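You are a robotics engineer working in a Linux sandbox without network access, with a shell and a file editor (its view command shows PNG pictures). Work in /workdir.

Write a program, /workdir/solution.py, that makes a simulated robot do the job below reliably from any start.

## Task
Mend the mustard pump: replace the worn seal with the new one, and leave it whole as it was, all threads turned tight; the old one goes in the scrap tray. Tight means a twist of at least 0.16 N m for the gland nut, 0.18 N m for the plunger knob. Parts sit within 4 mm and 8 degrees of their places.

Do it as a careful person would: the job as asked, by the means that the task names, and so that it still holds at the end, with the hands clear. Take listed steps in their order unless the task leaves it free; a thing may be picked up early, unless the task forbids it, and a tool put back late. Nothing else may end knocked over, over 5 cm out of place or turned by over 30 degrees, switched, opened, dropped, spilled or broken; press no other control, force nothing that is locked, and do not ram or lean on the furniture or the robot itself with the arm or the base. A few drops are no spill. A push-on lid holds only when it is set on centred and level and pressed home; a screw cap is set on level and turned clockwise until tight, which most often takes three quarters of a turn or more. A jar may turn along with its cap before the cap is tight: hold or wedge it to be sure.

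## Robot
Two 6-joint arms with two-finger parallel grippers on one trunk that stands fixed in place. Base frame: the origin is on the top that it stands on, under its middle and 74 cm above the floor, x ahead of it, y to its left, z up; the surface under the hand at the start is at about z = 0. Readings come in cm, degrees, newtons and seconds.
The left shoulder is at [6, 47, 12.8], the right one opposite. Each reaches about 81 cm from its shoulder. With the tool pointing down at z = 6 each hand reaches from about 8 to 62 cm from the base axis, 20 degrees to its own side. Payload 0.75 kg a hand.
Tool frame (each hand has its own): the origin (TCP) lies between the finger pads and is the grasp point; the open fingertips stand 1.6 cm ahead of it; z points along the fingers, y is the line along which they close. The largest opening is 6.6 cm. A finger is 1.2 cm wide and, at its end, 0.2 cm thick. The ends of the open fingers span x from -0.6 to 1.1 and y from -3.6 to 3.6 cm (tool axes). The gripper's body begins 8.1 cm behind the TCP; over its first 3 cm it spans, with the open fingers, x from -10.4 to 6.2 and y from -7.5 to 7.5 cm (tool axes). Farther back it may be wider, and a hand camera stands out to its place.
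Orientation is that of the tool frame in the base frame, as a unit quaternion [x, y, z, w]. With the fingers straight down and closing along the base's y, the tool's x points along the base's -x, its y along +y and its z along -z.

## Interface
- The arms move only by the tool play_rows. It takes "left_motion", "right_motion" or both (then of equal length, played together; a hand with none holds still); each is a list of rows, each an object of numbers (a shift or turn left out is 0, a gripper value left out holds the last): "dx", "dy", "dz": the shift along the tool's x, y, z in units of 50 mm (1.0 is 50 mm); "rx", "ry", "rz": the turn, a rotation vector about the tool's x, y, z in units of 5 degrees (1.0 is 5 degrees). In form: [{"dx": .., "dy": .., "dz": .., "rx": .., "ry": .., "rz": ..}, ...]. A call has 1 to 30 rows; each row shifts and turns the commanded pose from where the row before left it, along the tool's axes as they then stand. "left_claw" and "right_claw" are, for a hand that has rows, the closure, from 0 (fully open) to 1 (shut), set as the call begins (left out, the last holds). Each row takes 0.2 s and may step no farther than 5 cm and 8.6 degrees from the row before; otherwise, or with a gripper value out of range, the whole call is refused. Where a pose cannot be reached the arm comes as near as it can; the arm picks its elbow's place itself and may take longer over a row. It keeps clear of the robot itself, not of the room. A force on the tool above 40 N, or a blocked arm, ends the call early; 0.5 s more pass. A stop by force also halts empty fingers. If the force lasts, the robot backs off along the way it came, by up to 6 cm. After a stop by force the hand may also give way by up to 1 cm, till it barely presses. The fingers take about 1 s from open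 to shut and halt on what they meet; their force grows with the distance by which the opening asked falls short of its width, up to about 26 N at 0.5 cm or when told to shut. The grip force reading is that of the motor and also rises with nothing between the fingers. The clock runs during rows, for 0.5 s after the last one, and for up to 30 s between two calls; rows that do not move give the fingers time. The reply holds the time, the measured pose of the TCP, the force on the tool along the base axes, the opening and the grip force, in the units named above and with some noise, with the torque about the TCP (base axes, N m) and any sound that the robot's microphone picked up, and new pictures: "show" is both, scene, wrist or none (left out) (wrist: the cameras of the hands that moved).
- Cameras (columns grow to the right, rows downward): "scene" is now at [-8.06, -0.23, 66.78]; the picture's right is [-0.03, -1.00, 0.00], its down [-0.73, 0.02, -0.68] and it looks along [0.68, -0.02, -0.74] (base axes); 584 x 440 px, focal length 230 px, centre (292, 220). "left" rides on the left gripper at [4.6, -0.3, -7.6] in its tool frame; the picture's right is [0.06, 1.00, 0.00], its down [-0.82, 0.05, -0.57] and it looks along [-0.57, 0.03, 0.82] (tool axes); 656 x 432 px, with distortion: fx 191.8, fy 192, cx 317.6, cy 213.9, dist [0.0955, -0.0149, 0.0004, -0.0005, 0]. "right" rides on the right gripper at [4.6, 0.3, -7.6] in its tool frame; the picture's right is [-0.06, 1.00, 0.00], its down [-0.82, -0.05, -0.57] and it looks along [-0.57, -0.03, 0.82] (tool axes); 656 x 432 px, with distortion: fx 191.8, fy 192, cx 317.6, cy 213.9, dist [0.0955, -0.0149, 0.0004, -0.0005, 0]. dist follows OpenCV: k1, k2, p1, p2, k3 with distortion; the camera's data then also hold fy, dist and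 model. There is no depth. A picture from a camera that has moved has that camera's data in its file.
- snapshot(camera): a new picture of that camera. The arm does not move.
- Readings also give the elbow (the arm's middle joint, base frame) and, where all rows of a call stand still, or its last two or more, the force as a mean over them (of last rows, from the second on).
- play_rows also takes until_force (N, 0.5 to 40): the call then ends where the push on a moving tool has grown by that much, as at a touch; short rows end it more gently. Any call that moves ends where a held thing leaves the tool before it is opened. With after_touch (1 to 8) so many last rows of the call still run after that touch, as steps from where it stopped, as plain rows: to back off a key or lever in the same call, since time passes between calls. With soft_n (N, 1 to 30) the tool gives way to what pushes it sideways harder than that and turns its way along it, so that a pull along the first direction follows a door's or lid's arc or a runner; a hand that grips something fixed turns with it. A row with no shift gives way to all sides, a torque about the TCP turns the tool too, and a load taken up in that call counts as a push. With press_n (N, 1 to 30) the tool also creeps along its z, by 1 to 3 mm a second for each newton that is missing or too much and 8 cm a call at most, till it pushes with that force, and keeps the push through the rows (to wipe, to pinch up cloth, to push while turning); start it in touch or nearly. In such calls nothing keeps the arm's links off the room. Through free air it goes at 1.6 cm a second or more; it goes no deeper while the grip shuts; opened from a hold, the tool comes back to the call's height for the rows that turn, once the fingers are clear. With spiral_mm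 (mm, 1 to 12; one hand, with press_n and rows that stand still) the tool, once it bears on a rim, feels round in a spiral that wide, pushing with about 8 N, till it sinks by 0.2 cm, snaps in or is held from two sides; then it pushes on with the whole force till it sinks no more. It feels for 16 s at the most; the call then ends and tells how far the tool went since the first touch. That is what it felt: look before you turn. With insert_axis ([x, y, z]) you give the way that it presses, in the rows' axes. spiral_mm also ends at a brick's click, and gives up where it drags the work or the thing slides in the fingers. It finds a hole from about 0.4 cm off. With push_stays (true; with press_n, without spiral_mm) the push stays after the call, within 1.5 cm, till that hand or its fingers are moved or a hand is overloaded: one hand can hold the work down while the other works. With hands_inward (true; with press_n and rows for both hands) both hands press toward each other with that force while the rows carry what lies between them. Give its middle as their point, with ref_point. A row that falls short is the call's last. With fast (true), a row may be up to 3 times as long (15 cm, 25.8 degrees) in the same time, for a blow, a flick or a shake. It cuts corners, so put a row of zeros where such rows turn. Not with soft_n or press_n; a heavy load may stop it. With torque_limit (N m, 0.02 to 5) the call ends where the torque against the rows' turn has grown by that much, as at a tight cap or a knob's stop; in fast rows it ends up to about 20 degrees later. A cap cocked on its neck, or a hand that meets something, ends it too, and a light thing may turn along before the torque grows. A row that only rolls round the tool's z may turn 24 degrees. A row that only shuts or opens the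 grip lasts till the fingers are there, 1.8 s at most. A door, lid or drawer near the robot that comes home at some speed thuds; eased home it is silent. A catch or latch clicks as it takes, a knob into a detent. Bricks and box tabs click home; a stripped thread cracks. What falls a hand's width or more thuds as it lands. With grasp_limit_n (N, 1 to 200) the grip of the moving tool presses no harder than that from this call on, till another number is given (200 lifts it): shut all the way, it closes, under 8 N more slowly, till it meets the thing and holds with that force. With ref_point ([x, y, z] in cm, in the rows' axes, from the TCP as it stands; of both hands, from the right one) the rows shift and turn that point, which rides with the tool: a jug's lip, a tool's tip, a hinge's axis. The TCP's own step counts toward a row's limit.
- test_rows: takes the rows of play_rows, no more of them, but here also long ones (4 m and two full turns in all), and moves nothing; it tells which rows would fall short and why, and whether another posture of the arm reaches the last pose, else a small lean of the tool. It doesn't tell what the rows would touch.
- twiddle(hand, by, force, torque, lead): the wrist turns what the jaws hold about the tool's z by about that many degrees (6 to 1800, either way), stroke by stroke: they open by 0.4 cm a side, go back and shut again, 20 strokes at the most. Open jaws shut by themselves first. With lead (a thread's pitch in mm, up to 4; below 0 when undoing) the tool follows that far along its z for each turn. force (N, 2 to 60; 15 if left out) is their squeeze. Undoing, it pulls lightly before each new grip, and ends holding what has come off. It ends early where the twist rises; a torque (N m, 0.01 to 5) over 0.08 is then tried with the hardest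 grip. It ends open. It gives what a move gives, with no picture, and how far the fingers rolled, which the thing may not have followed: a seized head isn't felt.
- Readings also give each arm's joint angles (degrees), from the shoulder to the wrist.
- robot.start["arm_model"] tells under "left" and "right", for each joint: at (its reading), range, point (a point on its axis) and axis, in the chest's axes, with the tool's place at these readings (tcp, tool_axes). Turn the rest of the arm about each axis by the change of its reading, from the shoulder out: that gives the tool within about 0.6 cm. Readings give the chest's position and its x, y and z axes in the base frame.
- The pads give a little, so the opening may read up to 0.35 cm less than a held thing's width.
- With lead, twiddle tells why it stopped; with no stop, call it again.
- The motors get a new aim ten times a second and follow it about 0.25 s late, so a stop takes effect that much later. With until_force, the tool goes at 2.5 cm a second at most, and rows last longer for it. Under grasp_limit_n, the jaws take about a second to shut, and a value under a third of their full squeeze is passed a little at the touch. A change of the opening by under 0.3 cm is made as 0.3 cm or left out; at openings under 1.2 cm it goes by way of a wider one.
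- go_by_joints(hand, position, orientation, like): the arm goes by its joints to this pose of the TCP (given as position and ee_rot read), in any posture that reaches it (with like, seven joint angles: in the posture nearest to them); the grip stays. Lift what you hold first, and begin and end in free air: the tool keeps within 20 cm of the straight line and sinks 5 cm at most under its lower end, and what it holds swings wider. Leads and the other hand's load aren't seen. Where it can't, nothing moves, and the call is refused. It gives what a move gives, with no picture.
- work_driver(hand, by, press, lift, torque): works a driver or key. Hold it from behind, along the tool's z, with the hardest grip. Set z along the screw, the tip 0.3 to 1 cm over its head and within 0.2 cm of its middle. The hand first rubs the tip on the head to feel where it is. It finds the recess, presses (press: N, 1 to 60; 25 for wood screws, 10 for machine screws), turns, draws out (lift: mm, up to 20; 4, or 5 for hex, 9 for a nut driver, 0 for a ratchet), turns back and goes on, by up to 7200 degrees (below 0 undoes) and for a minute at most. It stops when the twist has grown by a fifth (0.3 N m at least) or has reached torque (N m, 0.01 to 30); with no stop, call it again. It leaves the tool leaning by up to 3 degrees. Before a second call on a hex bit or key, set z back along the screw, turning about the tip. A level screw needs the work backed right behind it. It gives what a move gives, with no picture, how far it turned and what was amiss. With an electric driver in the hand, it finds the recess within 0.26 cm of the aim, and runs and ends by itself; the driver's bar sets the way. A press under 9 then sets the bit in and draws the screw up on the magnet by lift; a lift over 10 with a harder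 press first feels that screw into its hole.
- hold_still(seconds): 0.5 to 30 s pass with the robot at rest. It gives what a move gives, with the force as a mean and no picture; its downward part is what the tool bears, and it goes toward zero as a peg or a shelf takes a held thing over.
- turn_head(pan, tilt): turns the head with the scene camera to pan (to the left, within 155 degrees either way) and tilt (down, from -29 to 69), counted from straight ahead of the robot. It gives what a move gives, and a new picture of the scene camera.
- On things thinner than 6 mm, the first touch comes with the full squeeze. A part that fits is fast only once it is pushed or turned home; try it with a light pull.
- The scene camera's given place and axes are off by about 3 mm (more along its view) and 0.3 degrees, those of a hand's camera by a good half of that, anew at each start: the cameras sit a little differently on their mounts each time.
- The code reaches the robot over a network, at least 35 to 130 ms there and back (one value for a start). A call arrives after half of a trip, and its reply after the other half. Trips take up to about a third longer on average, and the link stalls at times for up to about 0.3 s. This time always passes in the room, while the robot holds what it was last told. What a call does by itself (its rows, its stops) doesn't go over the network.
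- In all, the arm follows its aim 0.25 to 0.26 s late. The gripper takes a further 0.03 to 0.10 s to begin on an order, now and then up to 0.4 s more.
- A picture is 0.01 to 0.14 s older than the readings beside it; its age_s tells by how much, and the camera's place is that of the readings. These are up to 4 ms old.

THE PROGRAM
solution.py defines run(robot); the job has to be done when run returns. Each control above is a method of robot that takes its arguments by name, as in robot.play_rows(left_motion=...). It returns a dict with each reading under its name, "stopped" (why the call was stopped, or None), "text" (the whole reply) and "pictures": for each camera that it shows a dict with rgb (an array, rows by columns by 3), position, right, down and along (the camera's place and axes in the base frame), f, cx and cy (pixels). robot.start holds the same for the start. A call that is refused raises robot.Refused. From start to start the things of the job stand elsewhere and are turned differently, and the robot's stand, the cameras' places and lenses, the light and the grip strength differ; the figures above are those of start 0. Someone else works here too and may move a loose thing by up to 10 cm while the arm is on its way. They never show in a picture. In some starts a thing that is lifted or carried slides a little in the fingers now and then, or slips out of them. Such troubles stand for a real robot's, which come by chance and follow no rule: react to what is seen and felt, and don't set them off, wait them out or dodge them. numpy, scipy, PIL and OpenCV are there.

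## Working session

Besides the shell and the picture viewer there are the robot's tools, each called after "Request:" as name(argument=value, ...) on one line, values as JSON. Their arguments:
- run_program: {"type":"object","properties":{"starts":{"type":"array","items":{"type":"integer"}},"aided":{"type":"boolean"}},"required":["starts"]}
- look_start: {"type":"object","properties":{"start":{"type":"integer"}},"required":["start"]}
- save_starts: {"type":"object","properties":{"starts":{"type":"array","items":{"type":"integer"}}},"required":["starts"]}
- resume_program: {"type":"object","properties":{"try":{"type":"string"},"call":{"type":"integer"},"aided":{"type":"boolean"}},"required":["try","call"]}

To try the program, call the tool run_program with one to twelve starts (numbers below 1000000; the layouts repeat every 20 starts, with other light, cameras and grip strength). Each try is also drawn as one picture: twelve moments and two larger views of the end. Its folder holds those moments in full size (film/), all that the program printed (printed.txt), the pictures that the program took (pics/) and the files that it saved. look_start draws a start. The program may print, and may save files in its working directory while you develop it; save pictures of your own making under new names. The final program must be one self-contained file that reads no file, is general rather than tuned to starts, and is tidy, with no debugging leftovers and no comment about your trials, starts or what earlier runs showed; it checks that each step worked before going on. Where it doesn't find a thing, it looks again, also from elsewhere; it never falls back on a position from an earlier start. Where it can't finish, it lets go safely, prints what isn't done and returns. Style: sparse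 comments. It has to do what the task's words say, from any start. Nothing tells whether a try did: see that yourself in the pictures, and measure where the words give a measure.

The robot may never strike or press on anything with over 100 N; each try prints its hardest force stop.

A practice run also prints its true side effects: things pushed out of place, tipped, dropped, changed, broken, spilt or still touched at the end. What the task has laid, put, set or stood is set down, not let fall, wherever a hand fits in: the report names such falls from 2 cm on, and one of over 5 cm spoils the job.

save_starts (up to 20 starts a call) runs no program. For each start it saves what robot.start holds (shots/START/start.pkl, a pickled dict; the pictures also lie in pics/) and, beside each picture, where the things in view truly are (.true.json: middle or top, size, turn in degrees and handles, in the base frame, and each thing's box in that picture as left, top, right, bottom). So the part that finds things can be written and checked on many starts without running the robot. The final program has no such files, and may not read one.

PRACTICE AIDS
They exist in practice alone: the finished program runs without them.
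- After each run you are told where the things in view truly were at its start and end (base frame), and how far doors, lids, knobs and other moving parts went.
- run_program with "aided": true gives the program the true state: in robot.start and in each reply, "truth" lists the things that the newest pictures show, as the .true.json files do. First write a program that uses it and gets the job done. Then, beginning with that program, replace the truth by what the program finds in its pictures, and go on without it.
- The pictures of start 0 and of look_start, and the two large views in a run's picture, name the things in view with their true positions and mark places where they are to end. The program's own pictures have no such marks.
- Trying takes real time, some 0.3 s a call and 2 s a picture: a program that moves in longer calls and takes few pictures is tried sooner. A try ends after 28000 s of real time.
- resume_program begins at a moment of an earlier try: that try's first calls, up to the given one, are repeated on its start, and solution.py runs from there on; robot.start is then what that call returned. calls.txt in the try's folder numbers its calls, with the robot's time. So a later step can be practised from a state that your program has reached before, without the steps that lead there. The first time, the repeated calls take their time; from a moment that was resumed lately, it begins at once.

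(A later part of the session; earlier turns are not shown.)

```bash
cd /workdir && cat src/c_parts.py src/d_table.py
```

```text
LID_Z, SPOUT_Z, ROD_TOP = 10.4, 11.8, 20.8
PUMP = [(5.9, 0, LID_Z), (1.6, LID_Z, 12.7), (.6, 12.7, ROD_TOP)]
JAR = Shape([(5.7, 0, 10)], [('near', 5.7, 0, 'dark')])
LID = Shape([(6, -.5, 0)], [('far', 6, 0, 'grey')])
NUT_TOP = Shape([(2.15, 0, 4.)], [('all', 2.14, 4., 'dark')])
KNOB_TOP = Shape([(2.05, 0, 1.7), (1.89, 1.7, 2.02)],
                 [('back', 1.89, 2.02, 'yellow'), ('far', 2.05, 1.7, 'yellow'), ('near', 2.05, .04, 'yellow'),
                  ('side', 2.05, (0, 1.7), 'yellow')])
KNOB = Shape([(2.05, 0, 1.48), (1.8, 1.48, 1.9)],
             [('top', 1.8, 1.9, 'yellow'), ('top', 2.05, 1.48, 'yellow'), ('bottom', 2.05, 0, 'yellow'),
              ('side', 2.05, (0, 1.48), 'yellow')], .07)


def cylinder(r, h, channel, rough=.07):
    return Shape([(r, 0, h)], [('top', r, h, channel), ('bottom', r, 0, channel), ('side', r, (0, h), channel)], rough)


def by_ends(axis):
    return abs(axis[1]) > .7


def squared(axis):
    """An axis in the tool frame as the flat fingers leave it."""
    return unit(axis * ([0, 1, 0] if by_ends(axis) else [1, 0, 1]))


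class Part:
    """A part of the pump, whose foot belongs at the height seat."""
    pitch = 0.

    def __init__(self, name, shape, colour, seat, force=20, fill=.2):
        self.name, self.shape, self.colour, self.seat, self.free, self.force = name, shape, colour, seat, seat, force
        self.fill = fill  # how well its colour has to match its outline
        self.radius, self.height, self.width = shape.radius, shape.height, 2 * shape.radius - .07
        self.hold = 2.6 if self.height > 3 else 1.9  # height of the TCP above its foot
        self.level = seat  # None while it is off the pump
        self.centre, self.axis = None, UP  # where it was last seen off the pump
        self.missed = []  # where the fingers have closed on it in vain
        self.held = None  # its centre and axis in the tool frame

    def points(self, centre, axis, margin=0.):
        return rims(self.radius + margin, -self.height / 2 - margin, self.height / 2 + margin, centre, axis)

    def rise(self, axis):
        """Height of its centre above what it rests on."""
        return self.height / 2 * abs(axis[2]) + self.radius * np.hypot(axis[0], axis[1])

    def span(self, axis):
        """Its size between the fingers, if its axis in the tool frame is this."""
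        return self.height if by_ends(axis) else self.width

    def slant(self, axis):
        """The lean of the tool that stands it upright, if its axis in the tool frame is this."""
        turn = 90 if by_ends(axis) else np.degrees(np.arctan2(axis[0], -axis[2]))
        return turn if self.pitch else (turn + 90) % 180 - 90

    def way_up(self, view, centre, axis):
        return axis if axis[2] >= 0 else -axis

    def fit(self, view, centre, axis, **options):
        """Its centre and axis from a guess at them, and the share of its outline that is seen there."""
        fit = Fit(view, [self.shape], centre - axis * self.height / 2, axis, **options)
        return fit.at(self.height / 2), fit.axis, fit.share[0] * min(1, fit.count[0] / 15)

    def locate(self, view, near, table):
        """Finds how it stands or lies near a place; False if it is not there."""
        patch, floor = view.mask(self.colour) & view.shadow([rims(self.radius + 2, -2, 2, near)]), table.floor(near)
        plain = ~table.pump_edges(view)

        def rest(axis, search):
            centre, lying = view.on_plane(view.project(near), floor + self.rise(axis))[0], abs(axis[2]) < .1
            centre, axis, share = self.fit(view, centre, axis, shift=np.array([.6, .6, .1]), tilt=6 if lying else .5, search=search)
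            body = view.shadow([self.points(centre, axis)])
            overlap = (body & patch).sum() / ((body | patch & plain).sum() + 1)
            room = table.from_pump(self.points(centre, axis)).min() > -.5
            score = (share + overlap - .05 * lying) * (share > .42 and overlap > self.fill and room)
            return score, centre, unit(axis * FLAT) if lying else UP * np.sign(axis[2])

        poses = [rest(self.axis, 12)]
        for search, enough in ((12, 1.5), (30, 1.2)):
            if max(pose[0] for pose in poses) < enough:
                poses += [rest(axis, search) for axis in [UP, -UP] + [heading(turn) for turn in range(0, 360, 24)]]
        score, centre, axis = max(poses, key=lambda pose: pose[0])
        self.score = score
        if score:
            self.centre, self.axis = centre, self.way_up(view, centre, axis if axis @ self.axis > -.5 else -axis)
        return score > 0


class Screwed(Part):
    """A part that comes off its thread at the height free; bore is the radius of the hole in its foot."""

    def __init__(self, name, shape, colour, seat, free, pitch, tight, bore, from_above):
        super().__init__(name, shape, colour, seat, fill=.35)
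        self.free, self.pitch, self.tight, self.bore, self.from_above = free, pitch, tight, bore, from_above

    def way_up(self, view, centre, axis):
        """Tells top from foot by the dark bore, if an end faces the camera."""
        out = axis * np.sign(axis @ (view.t - centre))
        end = centre + out * self.height / 2
        inner, outer = (view.values(view.rgb.sum(2), np.concatenate([rims(r, 0, 0, end, out) for r in radii]))
                        for radii in (self.bore * np.array([.55, .7, .85]), self.bore + np.array([.25, .35])))
        if angle(out, unit(view.t - end)) > 55 or min(len(inner), len(outer)) < 30:
            return axis
        self.ratio = np.percentile(inner, 25) / np.median(outer)
        return -out if np.percentile(inner, 25) < .7 * np.median(outer) else out
def disc(r):
    return cv2.getStructuringElement(cv2.MORPH_ELLIPSE, (2 * int(r / CELL) + 1,) * 2)


def distance(cells):
    return CELL * (distance_transform_edt(~cells) - distance_transform_edt(cells))


def sample(field, P):
    return map_coordinates(field, ((np.atleast_2d(P) - GROUND[0, 0])[:, :2] / CELL).T, order=1, mode='nearest')


def from_above(view, mask, z=0.):
    return cv2.remap(mask.astype(np.uint8), view.project(GROUND + z * UP).astype(np.float32), None, cv2.INTER_NEAREST)


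def beside(across, above):
    """Distance from an upright body, from the distances to its side and to its top."""
    return np.hypot(np.maximum(across, 0), np.maximum(above, 0)) + np.minimum(np.maximum(across, above), 0)


class Plate:
    """A flat oblong thing on the table."""

    def __init__(self, colour, length, width, top):
        self.colour, self.size, self.top = colour, np.array([length, width]), top
        self.middle, self.axes = np.full(3, 1e3), np.eye(3)

    def find(self, view):
        _, labels, stats, _ = cv2.connectedComponentsWithStats(view.mask(self.colour).astype(np.uint8))
        for i in np.argsort(-stats[1:, 4])[:20] + 1:
            P = view.on_plane(np.argwhere(labels == i)[:, ::-1], .8 * self.top)[:, :2].astype(np.float32)
            middle, sides, turn = cv2.minAreaRect(P)
            oblong = cv2.contourArea(cv2.convexHull(P)) > .85 * np.prod(sides)
            if oblong and (abs(np.sort(sides)[::-1] / self.size - 1) < .2).all():
                self.middle, self.axes = np.r_[middle, 0], rot((turn + 90 * (sides[0] < sides[1])) * UP)
                return True
        return False

    def inside(self, P):
        return (self.size / 2 - abs((P - self.middle) @ self.axes)[..., :2]).min(-1)


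class Table:
    """What stands on the table and where there is room."""

    def __init__(self, parts):
        self.parts, self.pump, self.spout, self.first = parts, None, None, None
        self.tall, self.bare, self.unsure = None, None, None  # maps of distances
        self.tray, self.board = Plate('red', 15, 11, 2.5), Plate('white', 7, 7, .8)

    def solids(self):
        return PUMP + [(part.radius, part.level, part.level + part.height) for part in self.parts if part.level is not None]

    def pump_bodies(self):
        """The jar, and then all that stands on its lid."""
        bodies = [rims(r + .3, z0, z1 + .3, self.pump, n=32) for r, z0, z1 in self.solids()]
        if self.spout is not None:
            bodies += [rims(.8, 4, 10.6, self.pump + SPOUT_Z * UP, self.spout),
                       rims(.8, LID_Z, SPOUT_Z + .5, self.pump + 4.5 * self.spout),
                       rims(.8, 9, SPOUT_Z, self.pump + 10 * self.spout)]
        return bodies

    def pump_edges(self, view):
        """The pixels that show the lid's rim and what belongs on the lid."""
        outer, inner = (view.shadow([rims(r, LID_Z, LID_Z, self.pump, n=32)]) for r in (6.7, 5.3))
        return outer & ~inner | view.shadow(self.pump_bodies()[1:], 2)

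    def find_pump(self, view):
        """Finds the pump by its lid, a grey disc with bare table around it."""
        inner, outer = disc(5.5).astype(np.float32), disc(8.5) - np.pad(disc(6.5), int(2 / CELL)).astype(np.float32)
        steel = from_above(view, view.mask('steel'), LID_Z).astype(np.float32)
        wood = from_above(view, view.mask('wood'), LID_Z).astype(np.float32)
        score = cv2.filter2D(steel, -1, inner / inner.sum()) * cv2.filter2D(wood, -1, outer / outer.sum())
        score *= (GROUND[..., 0] > 8) & (abs(GROUND[..., 1]) < 40)
        foot = GROUND[np.unravel_index(score.argmax(), score.shape)]
        if score.max() < .3:
            return False
        foot = Fit(view, [JAR, LID], foot, UP, [0, LID_Z], np.array([.7, .7, .1]), .1).foot * FLAT
        if self.spout is not None and np.linalg.norm(foot - self.pump) > 2.5:
            self.spout = None
        self.pump = foot
        return True

    def find_spout(self, views):
        """Finds the way in which a thin grey stripe leads out from the lid, if one stands out."""
        ways, score = np.array([heading(turn) for turn in range(0, 360, 2)]), 0
        for view in views:
            for r in np.arange(6.5, 10, .5):
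                uv = [view.project(self.pump + r * ways + side * np.cross(UP, ways) + SPOUT_Z * UP) for side in (0, .9, -.9)]
                middle, *sides = (map_coordinates(view.channel('grey'), u.T[::-1], order=1, mode='nearest') for u in uv)
                score = score + np.clip(middle - np.maximum(*sides), 0, 3) * view.sees(uv[0])
        best = ways[score.argmax()]
        if score.max() > 2 * score[ways @ best < .95].max():
            self.spout = best

    def map(self, view):
        """Whatever is not bare table is taken to be tall if it is large; a lost part is where it has changed or is hidden."""
        self.first = self.first or view
        view.compare(self.first)
        wood, red = from_above(view, view.mask('wood')), from_above(view, view.mask('red'))
        behind = from_above(view, view.shadow(self.pump_bodies(), 1))
        taken = 1 - cv2.morphologyEx(wood, cv2.MORPH_CLOSE, disc(.5))
        other = cv2.morphologyEx(taken & ~behind & ~cv2.dilate(red, disc(2)) & 1, cv2.MORPH_CLOSE, disc(1))
        tall = (cv2.dilate(cv2.morphologyEx(other, cv2.MORPH_OPEN, disc(4.5)), disc(3)) & other) > 0
        self.tall, self.bare = distance(tall), distance((taken | behind) > 0)
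        self.unsure = distance((from_above(view, view.changed) | behind) > 0)

    def floor(self, p):
        if np.linalg.norm((p - self.pump) * FLAT) < 5.7:
            return LID_Z
        return .4 if self.tray.inside(p) > 0 else self.board.top * (self.board.inside(p) > 0)

    def on_edge(self, p):
        """Whether a small part at p may be leaning on the board's edge."""
        return -1.9 < self.board.inside(p) < .5

    def shows_tray(self, view, p):
        """Whether the tray's floor is seen on all sides of p."""
        red = view.values(view.mask('red'), rims(2.3, .4, .4, p * FLAT))
        return len(red) > 6 and red.mean() > .6

    def from_pump(self, P):
        r = np.linalg.norm((P - self.pump) * FLAT, axis=1)
        return np.min([beside(r - radius, P[:, 2] - top) for radius, _, top in PUMP], 0)

    def clearance(self, P, parts=()):
        """Distance of each point from the nearest thing."""
        Q, z = P - self.pump, P[:, 2]
        r = np.hypot(Q[:, 0], Q[:, 1])
        gaps = [beside(sample(self.tall, P), z - 27), self.from_pump(P),
                beside(abs(self.tray.inside(P) - .3) - .3, z - self.tray.top), beside(-self.board.inside(P), z - self.board.top),
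                beside(np.linalg.norm((P - self.board.middle) * FLAT, axis=1) - .4, z - 1.6)]
        if self.spout is None:
            gaps.append(beside(r - 11, z - SPOUT_Z - 1))
        else:
            gaps.append(beside(np.linalg.norm(Q * FLAT - np.clip(Q @ self.spout, 4, 10.2)[:, None] * self.spout, axis=1) - .6,
                               np.maximum(z - SPOUT_Z - 1, 8.5 - z)))
        for part in parts:
            if part.level is not None:
                gaps.append(beside(r - part.radius, z - part.level - part.height))
            elif part.centre is not None:
                reach = np.hypot(part.radius, part.height / 2)
                gaps.append(np.linalg.norm(P - part.centre, axis=1) - reach)
        return np.min(gaps, 0)
```

```bash
cd /workdir && head -c 29000 src/e_job.py
```

```text
ABOVE_ROD = ROD_TOP + 2.8
STROKE = 320
HARDEST = 200
TRIES = 8
GRAZE = .3  # by so much the rough outlines of the hand and of things may overlap
LEANS = (0, 20, -25, 38, -52)  # leaning farther, the gripper's body would meet the table
SIDE_VIEWS = ((-6, 22, 26), (-6, 20, 15), (-12, 14, 20), (3, 19, 22), (-7, 17, 23))  # from the pump's foot


class Blocked(Trouble):
    pass


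def frame(jaws, lean):
    """Tool axes for fingers that close along jaws and lean about that line."""
    return rot(jaws * lean) @ np.stack([np.cross(UP, jaws), jaws, -UP], 1)


def looks_down(R):
    """Whether the camera of a hand with these axes sees what it takes from above."""
    return R[2, 0] > -.6


def twice_at(place, places):
    return sum(np.linalg.norm(place - p) < 2 for p in places) > 1


def tip_depth(R):
    return -(FINGER_EDGE[1:3] @ R.T)[:, 2].min()


class Job:
    def __init__(self, robot):
        self.robot = robot
        self.hands = [Hand(robot, 'left'), Hand(robot, 'right')]
        self.knob = Screwed('plunger knob', KNOB, 'yellow', 19.3, 20.05, .125, .18, .42, KNOB_TOP)
        self.spring = Part('spring', cylinder(1.06, 3.9, 'coil', .12), 'coil', 15.3, fill=.5)
        self.nut = Screwed('gland nut', cylinder(2.14, 3.8, 'black'), 'black', 11.5, 12.7, .2, .16, 1.6, NUT_TOP)
        self.bush = Part('bush', cylinder(1.25, 1.2, 'white'), 'white', 13.7)
        self.worn = Part('worn seal', cylinder(1.35, 1., 'ochre'), 'ochre', 12.7, 10)
        self.seal = Part('new seal', cylinder(1.35, 1., 'blue'), 'blue', 12.7, 10)
        self.seal.level = None
        self.parts = [self.worn, self.seal, self.bush, self.nut, self.spring, self.knob]
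        self.table, self.worker, self.active = Table(self.parts), None, None

    # Getting about

    def other(self, hand):
        return self.hands[hand is self.hands[0]]

    def crowding(self, hand, q, points, ignore=None, floor=False):
        """A cost for how near these points of the hand, and its forearm, come to things, and the least gap."""
        p, R, joints, _ = hand.chain(q + hand.fix[:6])
        P, margin = p + points @ R.T, .6 * (points[:, 2] < -6)
        gaps = self.table.clearance(P, [part for part in self.parts if part not in (ignore, hand.load)]) - margin
        arm = np.linspace(joints[4], joints[2], 8)[:4] - self.table.pump
        gaps = np.r_[np.minimum(gaps, P[:, 2] - margin) if floor else gaps, beside(np.hypot(*arm.T[:2]) - 6, arm[:, 2] - ROD_TOP - 5)]
        least = min(gaps.min(), (P[:, 2] - margin).min())
        return .4 * np.sqrt((np.maximum(0, 3 - gaps) ** 4).sum()) + 40 * max(0, -least), least

    def route(self, hand, ways):
        """The joint path of that way which keeps clearest of everything; None if all are blocked."""
        points = hand.outline(hand.width)
        best, limit = (np.inf, None), min(0, self.crowding(hand, hand.q, points)[1]) - GRAZE
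        for way in ways:
            path = [hand.q]
            for q in way:
                if q is not None:
                    path += hand.line(path[-1], q, 2.5)
            costs, gaps = np.array([self.crowding(hand, q, points, floor=True) for q in path[1:]]).T
            if gaps.min() > limit and len(path) + 4 * costs.sum() < best[0]:
                best = len(path) + 4 * costs.sum(), path[1:]
            if len(way) == 1 and not costs.any():
                break
        return best[1]

    def travel(self, hand, end):
        if end is None:
            raise Blocked(f'the {hand.side} hand does not reach there')
        if self.active is not hand:
            self.go_home()
            self.active = hand
        p1, R1 = hand.pose(end)

        def over(p, along, roll, z):
            for back in (0, 4, 8, 12):
                q = hand.posture(p * FLAT + z * UP + back * unit(hand.base - p * FLAT), along if z < 15 else -UP, roll)
                if q is not None:
                    return q

        ways = [[]]
        for z in (9, 16, 24):
            first = [over(hand.p, hand.R[:, 2], hand.q[5], z)] if z > hand.p[2] + 1 else []
            last = [over(p1, R1[:, 2], end[5], z)] if z > p1[2] + 1 else []
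            ways += [first + last] + [first, last] * bool(first and last)
        ways += [[over(p1, R1[:, 2], end[5], hand.p[2])], [over(hand.p, hand.R[:, 2], hand.q[5], p1[2])]]
        path = (self.route(hand, [way + [end] for way in ways])
                or self.route(hand, [[hand.backed(hand.q, 6)] + way + [hand.backed(end, 6), end] for way in ways]))
        if path is None:
            raise Blocked(f'the {hand.side} hand has no free way')
        hand.follow(path)

    def home(self, hand):
        return hand.upright(hand.base + [20, 0, 33])

    def go_home(self):
        hand = self.active
        if hand:
            self.travel(hand, self.home(hand))
            self.active = None

    def over_pump(self, roll, z):
        self.travel(self.worker, self.worker.upright(self.table.pump + z * UP, roll))

    def facing(self, hand, offset):
        """Posture at about this offset from the pump, on the hand's own side, with its camera toward the pump."""
        options = []
        for turn in range(-45, 46, 15):
            out = rot(turn * UP) @ np.multiply(offset, [1, hand.sign, 1])
            options.append((abs(turn) / 10, self.table.pump + out, frame(unit(np.cross(out, UP)), 0)))
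        return self.choose(hand, self.knob, options, 1)[1]

    def side_views(self, hand, offsets=SIDE_VIEWS):
        for offset in offsets:
            with suppress(Blocked):
                self.travel(hand, self.facing(hand, offset))
                yield hand.look()

    def choose(self, hand, part, options, run_up=7):
        """Cost and posture of the best of these options (cost, TCP, axes), given reach and room."""
        best = np.inf, None
        for cost, p, R in sorted(options, key=lambda option: option[0]):
            if cost >= best[0]:
                break
            q = hand.placed(p, R)
            back = None if q is None else hand.backed(q, run_up)
            if back is not None and max(abs(q[5]), abs(back[5])) < 166 and abs(q - back).max() < 40:
                points = hand.outline(part.span(part.held[1] if hand.load else R.T @ part.axis) + 1.6)
                crowding, gap = self.crowding(hand, q, points, part)
                cost += crowding + max(0, 35 - min(q[4], back[4])) / 4
                cost += abs(q[5] - hand.q[5]) / 200 + min(np.linalg.norm(rotvec(R.T @ hand.R)), 15) / 20
                if cost < best[0] and min(gap, *(self.crowding(hand, k, points, part)[1] for k in (back, (q + back) / 2))) > -GRAZE:
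                    best = cost, q
        return best

    # Looking

    def survey(self):
        self.go_home()
        for tilt in (58, 48, 68):
            view = View(self.robot.turn_head(pan=0, tilt=tilt)['pictures']['scene'])
            if self.table.find_pump(view) and self.table.tray.find(view):
                self.table.board.find(view)
                self.table.map(view)
                return view
        raise Trouble('the pump and the tray are not to be seen')

    def circle_pump(self):
        views = []
        for roll in (-120, 0, 120):
            self.over_pump(roll, 25)
            views.append(self.worker.look())
        return views

    def look_down_rod(self, z):
        hand, roll = self.worker, STROKE / 2 * self.worker.sign
        q = hand.upright(self.table.pump + 15 * UP, roll)
        self.travel(hand, None if q is None else hand.upright(self.table.pump + z * UP - 4.5 * hand.pose(q)[1][:, 0], roll))
        return hand.look()

    def see_whole_pump(self, views, nut, slide=0.):
        """Fits of the assembled pump in those of these views that show it well."""
        for view in views:
            for search in (20, 36):
                fit = Fit(view, [JAR, LID, nut, KNOB_TOP], self.table.pump, UP,
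                          [0, LID_Z, self.nut.seat, self.knob.seat], 1.5, 5, np.array([0, 0, slide, slide]), search)
                if (fit.share > .6).sum() > 1:
                    yield fit
                    break

    def calibrate(self, hand):
        table, fits = self.table, []
        hand.fix = np.zeros(12)
        for fit in islice(self.see_whole_pump(self.side_views(hand), self.nut.shape), 2 if hand is self.worker else 3):
            fits.append(fit)
            hand.calibrate(fits, table.pump)
        if hand is self.worker:
            fits += self.see_whole_pump(self.circle_pump(), NUT_TOP)
        if len(fits) < (4 if hand is self.worker else 2):
            raise Trouble(f'the {hand.side} hand does not see the pump')
        foot = hand.calibrate(fits, table.pump)
        if hand is self.worker:
            table.pump = foot
            for fit in fits:
                fit.view.R, fit.view.t = hand.camera(fit.view.q, hand.fix)
            table.find_spout([fit.view for fit in fits])

    def take_stock(self):
        for hand in self.hands:
            found = hand.find_mount(self.robot.start)
            hand.follow(hand.line(hand.q, self.home(hand), 4))
            if not found:
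                hand.find_mount(hand.play(STILL, show='wrist'))
        self.seal.centre = next(iter(self.spot_part(self.survey(), self.seal, self.table.pump)), None)
        self.worker = min(self.hands, key=lambda hand: np.linalg.norm(hand.base - self.table.pump))
        self.calibrate(self.other(self.worker))
        self.calibrate(self.worker)

    def see_pump(self, view, part=None):
        """Finds the pump's axis anew, and the height of a threaded part on it."""
        hand, table = self.worker, self.table
        shown = [p for p in (self.nut, self.knob) if p.level is not None]
        blockers = [(p.shape, table.pump + p.level * UP, UP) for p in (self.spring,) if p.level is not None]
        if hand.load:
            centre, axis = hand.load_pose()
            blockers.append((hand.load.shape, centre - axis * hand.load.height / 2, axis))
        for search in (10, 25):
            fit = Fit(view, [LID] + [p.from_above for p in shown], table.pump, UP, [LID_Z] + [p.level for p in shown],
                      np.array([.5, .5, .08]), .25, [0] + [.3 * (p is part) for p in shown], search, blockers)
            if fit.share[0] > .55 and fit.share[-1] > .35:
                break
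        if fit.share[0] < .4:
            raise Trouble('the pump is not where it was')
        table.pump = fit.at(fit.levels[-1] + 2) * FLAT
        if part in shown:
            if fit.share[-1] < .35:
                part.level = part.centre = None
                raise Trouble(f'the {part.name} is not seen on the pump')
            part.level = fit.levels[-1] + fit.foot[2]
        return fit

    def see_load(self, hand, view):
        """Finds how the part sits in the fingers, in which it may have slid or turned."""
        part, (centre, axis), best = hand.load, hand.load_pose(), .4
        slides = [0, .6, -.6] + list(np.arange(1.3, part.height - 1, .7))
        for turn, slide in [(0, slide) for slide in slides] + [(turn, 0) for turn in (10, -10, 20, -20, 30, -30, 45, -45)]:
            c, a, share = part.fit(view, centre + slide * hand.R[:, 2], rot(turn * hand.R[:, 1]) @ axis, shift=.4, tilt=1, search=16)
            c, a = hand.R.T @ (c - hand.p), hand.R.T @ a
            score = share - abs(turn) / 400 - .07 * (turn != 0 or slide > 1)
            if score > best and abs(c[1]) < .25:
                best, part.held = score, (c, squared(a))
            if best > .9:
                break
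        return best

    def spot_part(self, view, part, near, within=46.):
        """Places where a picture shows something like the part, the nearest first."""
        table = self.table
        known = [p.points(p.centre, p.axis, .7) for p in self.parts if p is not part and p.level is None and p.centre is not None]
        anywhere = part is self.seal
        mask = view.mask(part.colour) & ~view.shadow(known, 1) & ~table.pump_edges(view) & (view.changed | anywhere)
        places = [p for p in patches(view, mask & ~view.shadow(table.pump_bodies(), 1), part.shape, part.height / 2)
                  if sample(table.tall, p) > -1 and (anywhere or sample(table.unsure, p) < 2)]
        places += [p for p in patches(view, mask, part.shape, LID_Z + part.height / 2) if table.floor(p) == LID_Z]
        away = [np.linalg.norm((p - near) * FLAT) for p in places]
        return [places[i] for i in np.argsort(away) if away[i] < within]

    def examine(self, view, part):
        """Finds the pose of a loose part in a close picture."""
        return any(part.locate(view, p, self.table) for p in [part.centre] + self.spot_part(view, part, part.centre, 14)[:2])

    def on_rod(self, part):
        """Whether this part is the uppermost on the pump."""
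        view = self.look_down_rod(25)
        self.see_pump(view)
        centre, _, share = part.fit(view, self.table.pump + (part.free + part.height / 2) * UP, UP,
                                    shift=np.array([.15, .15, .3]), tilt=.3)
        top = view.values(view.mask(part.colour), rims(part.radius - .3, part.height / 2, part.height / 2, centre))
        return share > .6 and top.sum() > .4 * len(top)

    def viewpoints(self, part):
        yield self.survey()
        if self.on_rod(part):
            part.level = part.free
            raise Trouble(f'the {part.name} is back on the pump')
        views = self.circle_pump()
        self.table.find_spout(views)
        yield from views
        for hand in (self.worker, self.other(self.worker)):
            yield from self.side_views(hand, ((-6, 22, 26), (11, 13, 22), (-13, 8, 22), (0, 40, 24)))
        self.go_home()
        for pan in (40, -40):
            yield View(self.robot.turn_head(pan=pan, tilt=55)['pictures']['scene'])

    # Picking up and setting down

    def grasp(self, hand, part):
        """The best posture for taking a loose part, and its cost; one that is not upright is taken so that it can be stood up."""
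        floor, options = part.centre[2] - part.rise(part.axis), []
        lying = bool(abs(part.axis[2]) < .5)
        for turn in range(0, 360, 18):
            skew = abs((turn + 45) % 90 - 45) * lying
            for lean in LEANS * (skew < 20):
                R = frame(rot(turn * UP) @ part.axis if lying else heading(turn), lean)
                slant = part.slant(R.T @ part.axis)
                p = part.centre - R @ [.3, 0, part.hold - part.height / 2]
                p[2] = max(p[2], floor + .2 + tip_depth(R))
                beyond = abs(slant - np.clip(slant, min(LEANS), max(LEANS)))
                cost = 8 * (abs(slant) > 7) + .4 * beyond + abs(lean) / 30 + skew + 15 * by_ends(R.T @ part.axis)
                options.append((cost, p, R))
        return self.choose(hand, part, options)

    def lookout(self, hand, part):
        """The best posture for looking down on a loose part, and its cost."""
        options, pump = [], self.table.pump
        for turn in range(0, 360, 30):
            R = frame(heading(turn), 0)
            for height in (5.5, 10, 15, 21):
                p = part.centre + (part.height / 2 + height) * UP - 2 * R[:, 0]
                unseen = hidden(part.points(part.centre, UP) - pump, p + R @ hand.mount - pump, self.table.solids()).mean()
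                options.append((height + 30 * unseen, p, R))
        return self.choose(hand, part, options, 1)

    def best_hand(self, user, part, plan):
        plans = [(cost + 8 * (hand is not user), hand, q) for hand in self.hands for cost, q in [plan(hand, part)]]
        return min(plans, key=lambda plan: plan[0])[1:]

    def hover(self, user, part):
        """Brings the best placed hand over the part and looks at it; the posture for taking it, or None."""
        seen = False
        for _ in range(6):
            hand, q = self.best_hand(user, part, self.grasp)
            if q is not None and (seen or looks_down(hand.pose(q)[1])):
                p, R = hand.pose(q)
                over, width = p - R[:, 2] * (2 * part.rise(part.axis) + 3), part.span(R.T @ part.axis) + 1.6
                if abs(hand.width - width) > .3:
                    hand.open(width)
                if seen and np.linalg.norm(hand.p - over) < 2.5 and np.linalg.norm(rotvec(R.T @ hand.R)) < 15:
                    return q
                self.travel(hand, hand.placed(over, R, q))
                if not looks_down(R):
                    return q
            elif seen:
                return None
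            else:
                hand, q = self.best_hand(user if q is None else hand, part, self.lookout)
                self.travel(hand, q)
            if not self.examine(hand.look(), part) and not seen:
                return None
            seen = True

    def guesses(self, part):
        """Puts the part, in mind, at one likely place after another."""
        last, tried = part.centre, []
        if last is not None:
            yield
        part.centre = None
        for view in self.viewpoints(part):
            for place in self.spot_part(view, part, self.table.pump if last is None else last)[:3]:
                if not twice_at(place, tried):
                    tried.append(place)
                    part.centre, part.axis = place, UP
                    yield
                    part.centre = None

    def find(self, user, part):
        """Like hover, but looks about if the part is not in its last place."""
        for _ in self.guesses(part):
            with suppress(Blocked):
                q = self.hover(user, part)
                if q is not None and not twice_at(part.centre, part.missed):
                    return q
        part.missed = []
        raise Trouble(f'the {part.name} is not to be found within reach')

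    def close_on(self, hand, part, centre, axis, force):
        opening = hand.width
        hand.shut(force)
        width, axis, loose_on_rod = hand.width, squared(hand.R.T @ axis), part.level is not None and not part.pitch
        if not -.35 < width - part.span(axis) < (.12 if loose_on_rod and part is self.bush else .35):
            if loose_on_rod and width > part.width:
                part.level += .2  # the fingers have caught what lies under it
            elif loose_on_rod:
                part.level = part.centre = None
            hand.open(opening)
            raise Trouble(f'the fingers closed to {width} cm, which is not the {part.name}')
        hand.load, hand.grip = part, width
        part.held = hand.R.T @ (centre - hand.p) * [1, 0, 1], axis

    def pick(self, user, part):
        q = self.find(user, part)
        hand = self.active
        p, R = hand.pose(q)
        hand.move(p - R[:, 2] * (2 * part.rise(part.axis) + .6), R)
        hand.settle(p - .5 * R[:, 2], .15)
        hand.move(p, step=.3, touching=True)
        part.missed.append(part.centre)
        self.close_on(hand, part, part.centre, part.axis, part.force)
        part.missed = []
        hand.move(hand.p + 4 * unit(UP - R[:, 2]), step=1.5)
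        return hand

    def free_spots(self, part, users):
        """Costs and places of bare table that all these hands reach."""
        table, P = self.table, GROUND[::3, ::3].reshape(-1, 3)
        from_pump = np.linalg.norm(P - table.pump, axis=1)
        cost = 4 * np.maximum(0, 5 - sample(table.bare, P)) ** 2 + .3 * np.maximum(0, 13 - sample(table.tall, P)) ** 2
        cost += np.maximum(0, 16 - from_pump) ** 2 * .4 + .15 * from_pump
        for user in users:
            out = np.linalg.norm(P - user.base, axis=1)
            cost += np.maximum(0, abs(out - 38) - 12) ** 2 * .15 + 100 * (out > 57)
        for p in self.parts:
            if p is not part and p.level is None and p.centre is not None:
                cost += 2 * np.maximum(0, 9 - np.linalg.norm(P - p.centre * FLAT, axis=1)) ** 2
        return [(cost[i], P[i]) for i in np.argsort(cost)[:40:2]]

    def touch_down(self, part, spot, R):
        """Place of the TCP at which the held part, or else a fingertip, meets the spot."""
        centre, axis = R @ part.held[0], R @ part.held[1]
        return spot - centre * FLAT + max(part.rise(axis) - centre[2], tip_depth(R)) * UP

    def stance(self, hand, spots):
        """The best posture for setting the held part on one of these spots: upright, or else a quarter turn nearer to that."""
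        part, options = hand.load, []
        slant = part.slant(part.held[1])
        for quarters in range(-2, 3):
            ideal = slant - 90 * quarters
            for lean in {0, np.clip(ideal, min(LEANS), max(LEANS)), np.clip(ideal, -25, 20)}:
                off = (lean - ideal) / (6 if quarters or part.height > 3 else 14)
                for turn in range(0, 360, 30) if abs(off) < 3 else ():
                    R = frame(heading(turn), lean)
                    options += [(cost + 15 * abs(quarters) + off ** 2 + abs(lean) / 15, self.touch_down(part, spot, R), R)
                                for cost, spot in spots]
        return self.choose(hand, part, options)[1]

    def set_down(self, hand, spots):
        part = hand.load
        for _ in range(3):
            q, slant = self.stance(hand, spots), part.slant(part.held[1])
            if q is None:
                raise Trouble(f'no place for the {part.name}')
            p, R = hand.pose(q)
            spot = min((s for _, s in spots), key=lambda s: np.linalg.norm(self.touch_down(part, s, R) - p))
            self.travel(hand, hand.placed(p + 4 * UP, R, q))
            view = hand.look()
            self.see_load(hand, view)
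            view.free &= ~view.shadow([part.points(*hand.load_pose(), .2)])
            if self.table.tray.inside(spot) > 0 and not self.table.shows_tray(view, spot):
                raise Trouble('the tray is not where it was')
            if abs(part.slant(part.held[1]) - slant) < 7:
                break
        p = self.touch_down(part, spot, R)
        hand.settle(p + .7 * UP, .4, .4)
        hand.move(p - .3 * UP, step=.4, touching=True)
        hand.relax()
        part.centre, axis = hand.load_pose()
        part.axis = unit(axis * FLAT) if abs(axis[2]) < .4 else UP * np.sign(axis[2])
        hand.open(part.span(part.held[1]) + 1.6)
        hand.move(hand.p - R[:, 2] * (2 * part.rise(part.axis) + 3), step=1.5)
        if looks_down(R) and not self.examine(hand.look(), part):
            raise Trouble(f'the {part.name} is not where it was set down')

    def put_aside(self, hand, *users):
        self.set_down(hand, self.free_spots(hand.load, (hand,) + users))

    def fetch(self, user, part, upright=True):
        """Ends with the part in this hand."""
        for _ in range(7):
            hand = self.pick(user, part)
            askew = abs(part.slant(part.held[1])) > 8 or self.table.on_edge(part.centre)
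            if hand is user and not (upright and askew):
                return
            self.put_aside(hand, user)
        raise Trouble(f'could not take up the {part.name}')

    # At the pump

    def on_axis(self, hand):
        return np.linalg.norm((hand.p - self.table.pump) * FLAT) < 1.5

    def take_hold(self, part, roll, force):
        hand, clear = self.worker, part.level + part.height + 2.2
        if not self.on_axis(hand):
            self.over_pump(roll, max(ABOVE_ROD, clear + .5))
        if not 1 < hand.width - part.width < 2:
            hand.open(part.width + 1.5)
        if abs(hand.q[5] - roll) > 5:
            hand.spin(roll)
        self.see_pump(hand.look(), part)
        if hand.p[2] > clear + 2:
            hand.move(self.table.pump + clear * UP)
            self.see_pump(hand.look(), part)
        grip = self.table.pump + (part.level + part.hold) * UP
        if part.height > 1.5:
            hand.settle(grip, .12)
        else:
            hand.settle(grip + (part.height - .75) * UP, .2, .12)
            hand.relax()
        self.close_on(hand, part, self.table.pump + (part.level + part.height / 2) * UP, UP, force)

    def stroke(self, part, way, force, **options):
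        """Takes hold of the part and turns it along its thread, clockwise for way = 1."""
        hand, rows = self.worker, 30 if way > 0 else 14
        turn = way * STROKE / rows
        self.take_hold(part, way * STROKE / 2 * hand.sign, force)
        hand.relax(.3)
        return hand.play([[0, 0, part.pitch * turn / 360, 0, 0, turn]] * rows, **options)

    def unscrew(self, part):
        hand, lead = self.worker, part.pitch * STROKE / 360
        due = (part.free - part.level) / lead + .5
        for n in range(1, 14):
            self.stroke(part, -1, HARDEST)
            if n > due and part.level > part.free - 1.2 * part.pitch:
                p = hand.p
                hand.move(p + 1.3 * UP, step=.4, touching=True)
                if hand.p[2] > p[2] + .7:
                    return
                hand.move(p, touching=True)
            part.level = min(part.level + lead, part.free)
            hand.open(part.width + 1.4)
        raise Trouble(f'the {part.name} does not come loose')

    def take_off(self, part):
        hand = self.worker
        if part.pitch:
            self.unscrew(part)
        else:
            self.take_hold(part, 0., part.force)
        part.level = None
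        hand.move(self.table.pump + (ROD_TOP + part.hold + 2.4) * UP, step=.8)
        self.see_load(hand, hand.look())
        foot = hand.load_pose()[0][2] - part.height / 2
        if foot < ROD_TOP + .3:
            hand.move(hand.p - (foot - part.free) * UP, step=.8, touching=True)
            part.level = part.free
            raise Trouble(f'the {part.name} has slid in the fingers')

    def put_on(self, part):
        """Lowers the held part over the rod as far as it goes without turning."""
        hand, table = self.worker, self.table
        view = self.look_down_rod(ROD_TOP + part.hold + 1.5)
        self.see_load(hand, view)
        self.see_pump(view)
        centre, axis = part.held
        if abs(part.slant(axis)) > 9:
            raise Trouble(f'the {part.name} has turned in the fingers')
        foot = centre + axis * np.sign(axis[2]) * part.height / 2

        def at(level):
            return table.pump + level * UP - hand.R @ foot

        def gap():
            return hand.p[2] - at(part.free)[2]

        hand.move(at(ROD_TOP + 1.2))
        hand.shut(HARDEST)
        hand.settle(at(ROD_TOP + .5), .07)
        while gap() > .4:
            before = gap()
            goal = max(before - 1.4, -.3)
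            hand.move(at(part.free + goal), step=.5, touching=True)
            if gap() > max(goal + .6, .4):
                hand.feel()
                if gap() > max(before - .3, .55):
                    raise Trouble(f'the {part.name} does not go over the rod')
                if gap() < .55:
                    break
        part.level = part.free
        hand.relax()

    def tighten(self, part):
        """Turns on in small steps with the hardest grip; True if the twist, less friction, was enough."""
        hand, twists, most, snug = self.worker, [0], 0, None
        self.take_hold(part, 100 * hand.sign, HARDEST)
        hand.relax(.5)
        for _ in range(30):
            hand.play([[0, 0, 0, 0, 0, 3]] + [STILL[0]] * 2)
            twists.append(hand.twist)
            most = max(most, np.mean(twists[-2:]))
            if snug is None and hand.twist > .15:
                snug = hand.q[5]
            if most > part.tight + .16 or snug is not None and abs(hand.q[5] - snug) > 26:
                break
        hand.open(part.width + 1.4)
        return most > part.tight + .11

    def screw_on(self, part):
        hand = self.worker
        for _ in range(11):
            snug = self.stroke(part, 1, 17, torque_limit=.12)['stopped'] or hand.twist > .14
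            part.level = max(part.level - part.pitch * STROKE / 360, part.seat)
            hand.open(part.width + 1.4)
            if snug and self.tighten(part):
                self.see_pump(hand.look(), part)
                if part.level < part.seat + .3:
                    return
                break
        if part.level > part.seat + .3:
            self.take_off(part)
        raise Trouble(f'the {part.name} does not go tight on its seat')

    # The steps of the job; each can be begun again after recover

    def remove(self, part):
        if part.level is not None:
            self.take_off(part)
        else:
            self.pick(self.worker, part)
        self.put_aside(self.active)

    def scrap(self, part):
        tray = self.table.tray
        hand = min(self.hands, key=lambda h: np.linalg.norm(h.base - tray.middle))
        if part.level is not None:
            self.take_off(part)
        if self.other(hand).load:
            self.put_aside(self.other(hand), hand)
        if not hand.load:
            self.find(hand, part)
            if self.table.shows_tray(self.active.look(), part.centre):
                return
            self.fetch(hand, part, upright=False)
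        self.set_down(hand, [(0, tray.middle + .4 * UP)])
        if not self.table.shows_tray(hand.loo
```

```bash
cd /workdir && tail -c +29001 src/e_job.py; cat dev/mk.sh dev/trace.py dev/y1.py dev/y9.py dev/dbg.py
```

```text
k(), part.centre):
            raise Trouble(f'the {part.name} is not in the tray')

    def install(self, part):
        hand = self.worker
        if part.level is None:
            self.fetch(hand, part)
            self.put_on(part)
        elif not part.pitch:
            self.take_hold(part, 0., part.force)
        hand.open(part.width + 1.4)
        if part.pitch:
            self.screw_on(part)
        hand.move(self.table.pump + (ABOVE_ROD + 1) * UP, step=1.5)
        if not part.pitch and not self.on_rod(part):
            part.level = part.centre = None
            raise Trouble(f'the {part.name} is not on the pump')

    def inspect(self):
        fit = next(self.see_whole_pump(self.side_views(self.worker), self.nut.shape, .5), None)
        if fit is None:
            raise Trouble('the pump is not to be seen')
        for part, level in zip((self.nut, self.knob), fit.levels[2:]):
            if level > part.seat + .35:
                raise Trouble(f'the {part.name} is not on its seat')
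        self.scrap(self.worn)
        self.go_home()

    def recover(self):
        """Backs off, takes a new look at the table and sets down what is still held."""
        hand = self.active
        if hand:
            hand.take(self.robot.hold_still(seconds=1))
            part = hand.load
            if part and (part.level is not None or hand.slipped()):
                part.centre = None
                hand.open(part.width + 1.4)
            rise = ABOVE_ROD + 1 - hand.p[2] if self.on_axis(hand) else min(4, 20 - hand.p[2])
            if rise > 0:
                hand.move(hand.p + rise * UP, hand.R, step=1)
        self.survey()
        if hand and hand.load:
            self.put_aside(hand)

    def attempt(self, step, *parts):
        """Does a step, beginning again after trouble; False if it cannot be done."""
        for tries in range(TRIES):
            try:
                if tries:
                    self.recover()
                step(*parts)
                return True
            except Exception as trouble:
                print(f'Trouble: {trouble}')
        return False

    def steps(self):
        return ([('finding the pump and the tray', self.take_stock)]
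                + [(f'taking off the {p.name}', self.remove, p) for p in (self.knob, self.spring, self.nut, self.bush)]
                + [('putting the worn seal in the tray', self.scrap, self.worn)]
                + [(f'fitting the {p.name}', self.install, p) for p in (self.seal, self.bush, self.nut, self.spring, self.knob)]
                + [('the final check', self.inspect)])


def run(robot):
    job = Job(robot)
    steps = job.steps()
    while steps and job.attempt(*steps[0][1:]):
        del steps[0]
    if steps:
        job.attempt(job.recover)
        job.attempt(job.go_home)
        print('Not done: ' + ', '.join(step[0] for step in steps))
    else:
        print('The pump is mended and the worn seal is in the tray.')
#!/bin/bash
cd /workdir; cat src/[a-z]_*.py dev/dbg.py "$@" > solution.py
def _short(a):
    if isinstance(a, Part): return a.name
    if isinstance(a, Hand): return a.side
    if isinstance(a, View): return 'view%s' % getattr(a, 'n', '')
    if isinstance(a, Fit): return 'Fit(%s tilt %s lv %s share %s)' % (a.foot, np.degrees(a.axis[:2]), a.levels, a.share)
    if isinstance(a, list) and len(a) > 5: return '[%d]' % len(a)
    if isinstance(a, (tuple, list)): return '(' + ', '.join(_short(x) for x in a) + ')'
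    if isinstance(a, dict): return 'reply'
    if isinstance(a, Shape): return 'shape'
    if isinstance(a, float): return '%.2f' % a
    return str(a)
_depth = [0]
JOB = []
def _tr(name):
    t = truth(name.split()[0] if name != 'plunger knob' else 'knob') if name != 'spring' else truth('spring')
    return '' if not t else ' T%s/%s/%s' % (t['centre'], t['tilt'], t['yaw'])
def trace(cls, name, enter=False, hand=True):
    f = getattr(cls, name)
    def g(s, *a, **k):
        if enter: dbg(' ' * _depth[0] + '> %s %s' % (name, _short(a)))
        _depth[0] += 1
        try: r = f(s, *a, **k)
        except Trouble as e:
            _depth[0] -= 1; dbg(' ' * _depth[0] + '!! %s: %s' % (name, e)); raise
        _depth[0] -= 1
        if not enter:
            H = s if isinstance(s, Hand) else (s.active or s.hands[0]) if isinstance(s, Job) else None
            parts = [x for x in a if isinstance(x, Part)] or ([H.load] if H and H.load else [])
            ex = ''
            for p in parts:
                ex += ' s%.2f' % getattr(p, 'score', 0) * (name == 'examine') + ' [%s]' % ('held %s %s' % (p.held[0], '%.0f' % p.slant(p.held[1])) if H and H.load is p else 'lv %.2f' % p.level if p.level is not None else 'at %s %s' % (p.centre, p.axis)) + _tr(p.name)
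            if H and hand: ex += ' p %s r %.0f w %s Fz %s Tz %s' % (H.p, H.q[5], H.width, H.reply[H.side + '_force'][2], H.reply[H.side + '_torque'][2])
            dbg(' ' * _depth[0] + '%d t%.0f %s%s -> %s%s' % (len(LOG) - 1, LOG[-1]['time_s'], name, _short([x for x in a if not isinstance(x, (Part, Hand))]), _short(r) if r is not None else '', ex))
        return r
    setattr(cls, name, g)
for _n in ('survey', 'calibrate', 'pick', 'find', 'set_down', 'fetch', 'take_off', 'remove', 'scrap', 'put_on', 'install', 'screw_on', 'recover', 'inspect'): trace(Job, _n, True)
for _n in ('see_pump', 'see_load', 'examine', 'stance', 'hover', 'tighten', 'on_rod', 'spot_part'): trace(Job, _n, hand=False)
for _n in ('stroke', 'close_on'): trace(Job, _n)
trace(Hand, 'open')
_cal = Hand.calibrate
def _cal2(s, fits, foot):
    try: r = _cal(s, fits, foot); return r
    finally: dbg('  cal', s.side, s.fix, 'misfit %.3f' % s.misfit, [f.share for f in fits])
Hand.calibrate = _cal2
_move = Hand.move
def _move2(s, p, *a, **k):
    _move(s, p, *a, **k)
    if k.get('touching'): dbg(' ' * _depth[0] + '%d touch to %s err %s Fz %s' % (len(LOG) - 1, p, s.p - p, s.reply[s.side + '_force'][2]))
Hand.move = _move2
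_follow = Hand.follow
def _follow2(s, path, touching=False):
    _follow(s, path, touching)
    e = s.p - s.pose(path[-1])[0]
    if np.linalg.norm(e) > 1.2 and not touching: dbg(' ' * _depth[0] + '%d ASTRAY %s at %s sag %s elbow %.0f' % (len(LOG) - 1, e, s.p, s.sag, s.q[2]))
Hand.follow = _follow2
def state(job):
    out = dict(table=job.table, worker=job.worker and job.worker.side, active=job.active and job.active.side, n=len(LOG) - 1,
               parts=[{k: v for k, v in p.__dict__.items() if k in ('level', 'centre', 'axis', 'held')} for p in job.parts],
               hands=[{k: (v.name if k == 'load' and v else v) for k, v in h.__dict__.items() if k not in ('robot', 'reply')} for h in job.hands])
    out['table'] = {k: (v.__dict__ if isinstance(v, Plate) else v) for k, v in job.table.__dict__.items() if k not in ('first', 'parts')}
    return out
def checkpoint(job, name): _pk.dump(state(job), open('cp_%s.pkl' % name.replace(' ', '_'), 'wb')); dbg('== checkpoint', name, 'call', len(LOG) - 1)
def restore(robot, path):
    d = _pk.load(open(path, 'rb'))
    class Rb: start = _pk.load(open('/workdir/shots/0/start.pkl', 'rb'))
    job = Job(Rb); job.robot = robot; T = d['table']
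    if 'tray_axes' in T: T['tray'] = dict(middle=T['tray'], axes=T.pop('tray_axes'))
    for k, v in T.items():
        if isinstance(v, dict): getattr(job.table, k).__dict__.update(v)
        else: setattr(job.table, k, v)
    for p, s in zip(job.parts, d['parts']): p.__dict__.update({k: s[k] for k in ('level', 'centre', 'axis', 'held')})
    for h, s in zip(job.hands, d['hands']):
        h.__dict__.update(s); h.along = s.get('along', -UP); h.robot = robot; h.take(robot.start)
        h.load = next((p for p in job.parts if p.name == s['load']), None)
    job.worker, job.active = (next((h for h in job.hands if h.side == d[k]), None) for k in ('worker', 'active'))
    import os
    first = os.path.dirname(path) + '/first.pkl'
    if os.path.exists(first): job.table.first = View(_pk.load(open(first, 'rb')))
    return job
_survey = Job.survey
def _survey2(s):
    v = _survey(s)
    if s.table.first is v: _pk.dump(LOG[-1]['pictures']['scene'], open('first.pkl', 'wb'))
    v.n = len(LOG) - 1
    return v
Job.survey = _survey2
trace(Hand, 'feel')
RESUME = None
_run = run
def run(robot):
    import traceback
    robot = Spy(robot); job = restore(robot, RESUME[0]) if RESUME else Job(robot)
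    steps = job.steps()
    try:
        for i, st in enumerate(steps):
            if RESUME and i < RESUME[1]: continue
            checkpoint(job, '%d' % i); dbg('==== ', st[0])
            if not job.attempt(*st[1:]):
                job.attempt(job.recover); job.attempt(job.go_home); print('NOT DONE', st[0]); break
            if i == 0: dbg('pump', job.table.pump, job.table.spout, 'seal', job.seal.centre, 'worker', job.worker.side)
        else: print('DONE')
        print('calls', len(LOG), 'time', LOG[-1]['time_s'])
    except Exception: print(traceback.format_exc())
    finally: dump()
N = 6
def run(robot):
    global TRIES
    import traceback
    robot = Spy(robot); job = Job(robot); steps = job.steps()
    rng = np.random.default_rng(int(abs(robot.start['right_position'][1]) * 100)); lost = []
    order = [job.spring, job.bush, job.nut, job.knob, job.seal, job.spring]
    def drop(part):
        H = job.worker
        job.fetch(H, part, upright=False)
        for _ in range(20):
            r, th = rng.choice([1, 2, 3, 4.5, 6, 7.5, 10, 13]), rng.uniform(0, 360)
            q = H.upright(job.table.pump + r * heading(th) + (24.6 if r < 9 else 18) * UP, roll=rng.uniform(-150, 150))
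            if q is not None and job.crowding(H, q, H.outline(H.width))[1] > 0: break
        job.travel(H, q); H.open(part.width + 1.6); part.centre = None
        H.play([STILL[0]] * 10)
        dbg('DROP', part.name, r, '%.0f' % th, 'pump', job.table.pump)
    try:
        for i, st in enumerate(steps[:6]):
            checkpoint(job, '%d' % i); dbg('==== ', st[0])
            if not job.attempt(*st[1:]): print('NOT DONE', st[0]); return
            if i == 0: dbg('pump', job.table.pump, job.table.spout, 'seal', job.seal.centre, 'worker', job.worker.side)
        TRIES = 4
        for i in range(N):
            part = order[i % len(order)]
            if part in lost: continue
            dbg('==== trial', i, part.name)
            if not job.attempt(drop, part): lost.append(part); print('NO FETCH', i, part.name); continue
            job.recover(); dbg('LANDED', _tr(part.name)); t0 = LOG[-1]['time_s']; where = _tr(part.name); checkpoint(job, 'd%d' % i)
            ok = job.attempt(job.remove, part)
            print('trial', i, part.name, where, 'OK' if ok else 'FAILED', '%.0f s' % (LOG[-1]['time_s'] - t0), _tr(part.name))
            if not ok: lost.append(part); job.attempt(job.recover)
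        TRIES = 8
        if not lost:
            for i, st in list(enumerate(steps))[6:]:
                checkpoint(job, '%d' % i); dbg('==== ', st[0])
                if not job.attempt(*st[1:]): print('NOT DONE', st[0]); return
            print('DONE')
    except Exception: print(traceback.format_exc())
    finally: dump()
import pickle as _pk, time as _time
np.set_printoptions(precision=2, suppress=True, linewidth=170)
_F = open('dbg.txt', 'w', buffering=1)
LOG = []
VIEWS = []
def dbg(*a): _F.write(' '.join(str(x) for x in a) + '\n')
_STD = ('time_s', 'left_', 'right_', 'chest', 'head', 'left joints', 'right joints', 'stops so far')
def extra(r): return ' | '.join(l for l in r['text'].split('\n') if not l.startswith(_STD))
class Spy:
    def __init__(s, robot): s.r = robot; s.start = robot.start; s.Refused = robot.Refused; LOG.append(robot.start)
    def __getattr__(s, k):
        f = getattr(s.r, k)
        def g(**kw):
            r = f(**kw); LOG.append(r)
            e = extra(r)
            if r['stopped'] or (e and k != 'snapshot' and not kw.get('show')): dbg('   !', len(LOG) - 1, k, r['stopped'], e[:300])
            return r
        return g
def truth(name):
    for r in LOG[::-1]:
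        for t in r.get('truth', []):
            if 'centre' in t and name in t['name']: return t
def say(H, text='', *names):
    r = H.reply
    dbg(len(LOG) - 1, H.side[0], 't', r['time_s'], text, 'p', H.p, 'tilt', np.degrees(H.R[:2, 2]), 'roll %.0f' % H.q[5], 'w', H.width, r[H.side + "_grasp_force"], 'F', r[H.side + '_force'], 'Tz', r[H.side + '_torque'][2])
    for t in r.get('truth', []):
        if 'centre' in t and any(n in t['name'] for n in names): dbg('        ', t['name'], t['centre'], 'yaw', t['yaw'], 'tilt', t['tilt'], t['foot_top_z'])
def draw(view, fits, box=None, s=3):
    im = cv2.resize(view.rgb.astype(np.uint8)[..., ::-1], None, fx=s, fy=s, interpolation=cv2.INTER_CUBIC)
    cs, _ = cv2.findContours(cv2.resize(view.free.astype(np.uint8), None, fx=s, fy=s, interpolation=0), cv2.RETR_LIST, cv2.CHAIN_APPROX_NONE); cv2.drawContours(im, cs, -1, (255, 0, 255), 1)
    for f in fits:
        if f is None or not hasattr(f, 'uv'): continue
        for (u, v), ok in zip(f.uv, f.good): cv2.circle(im, (int((u + .5) * s), int((v + .5) * s)), 1, (0, 255, 0) if ok else (0, 0, 255), -1)
    if box: im = im[int(box[1] * s):int(box[3] * s), int(box[0] * s):int(box[2] * s)]
    return im
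def tile(ims, cols, out='/tmp/m.png'):
    h = max(i.shape[0] for i in ims); w = max(i.shape[1] for i in ims)
    ims = [cv2.copyMakeBorder(i, 0, h - i.shape[0], 0, w - i.shape[1], 0) for i in ims]
    while len(ims) % cols: ims.append(ims[0] * 0)
    cv2.imwrite(out, np.vstack([np.hstack(ims[i:i + cols]) for i in range(0, len(ims), cols)]))
_look = Hand.look
def _look2(s):
    v = _look(s); v.n = len(LOG) - 1
    VIEWS.append(dict(n=v.n, side=s.side, R=v.R, t=v.t, p=s.p, tR=s.R, q=s.q, w=s.width)); return v
Hand.look = _look2
def dump(**kw): _pk.dump(dict(log=LOG, views=VIEWS, **kw), open('log.pkl', 'wb'))
```

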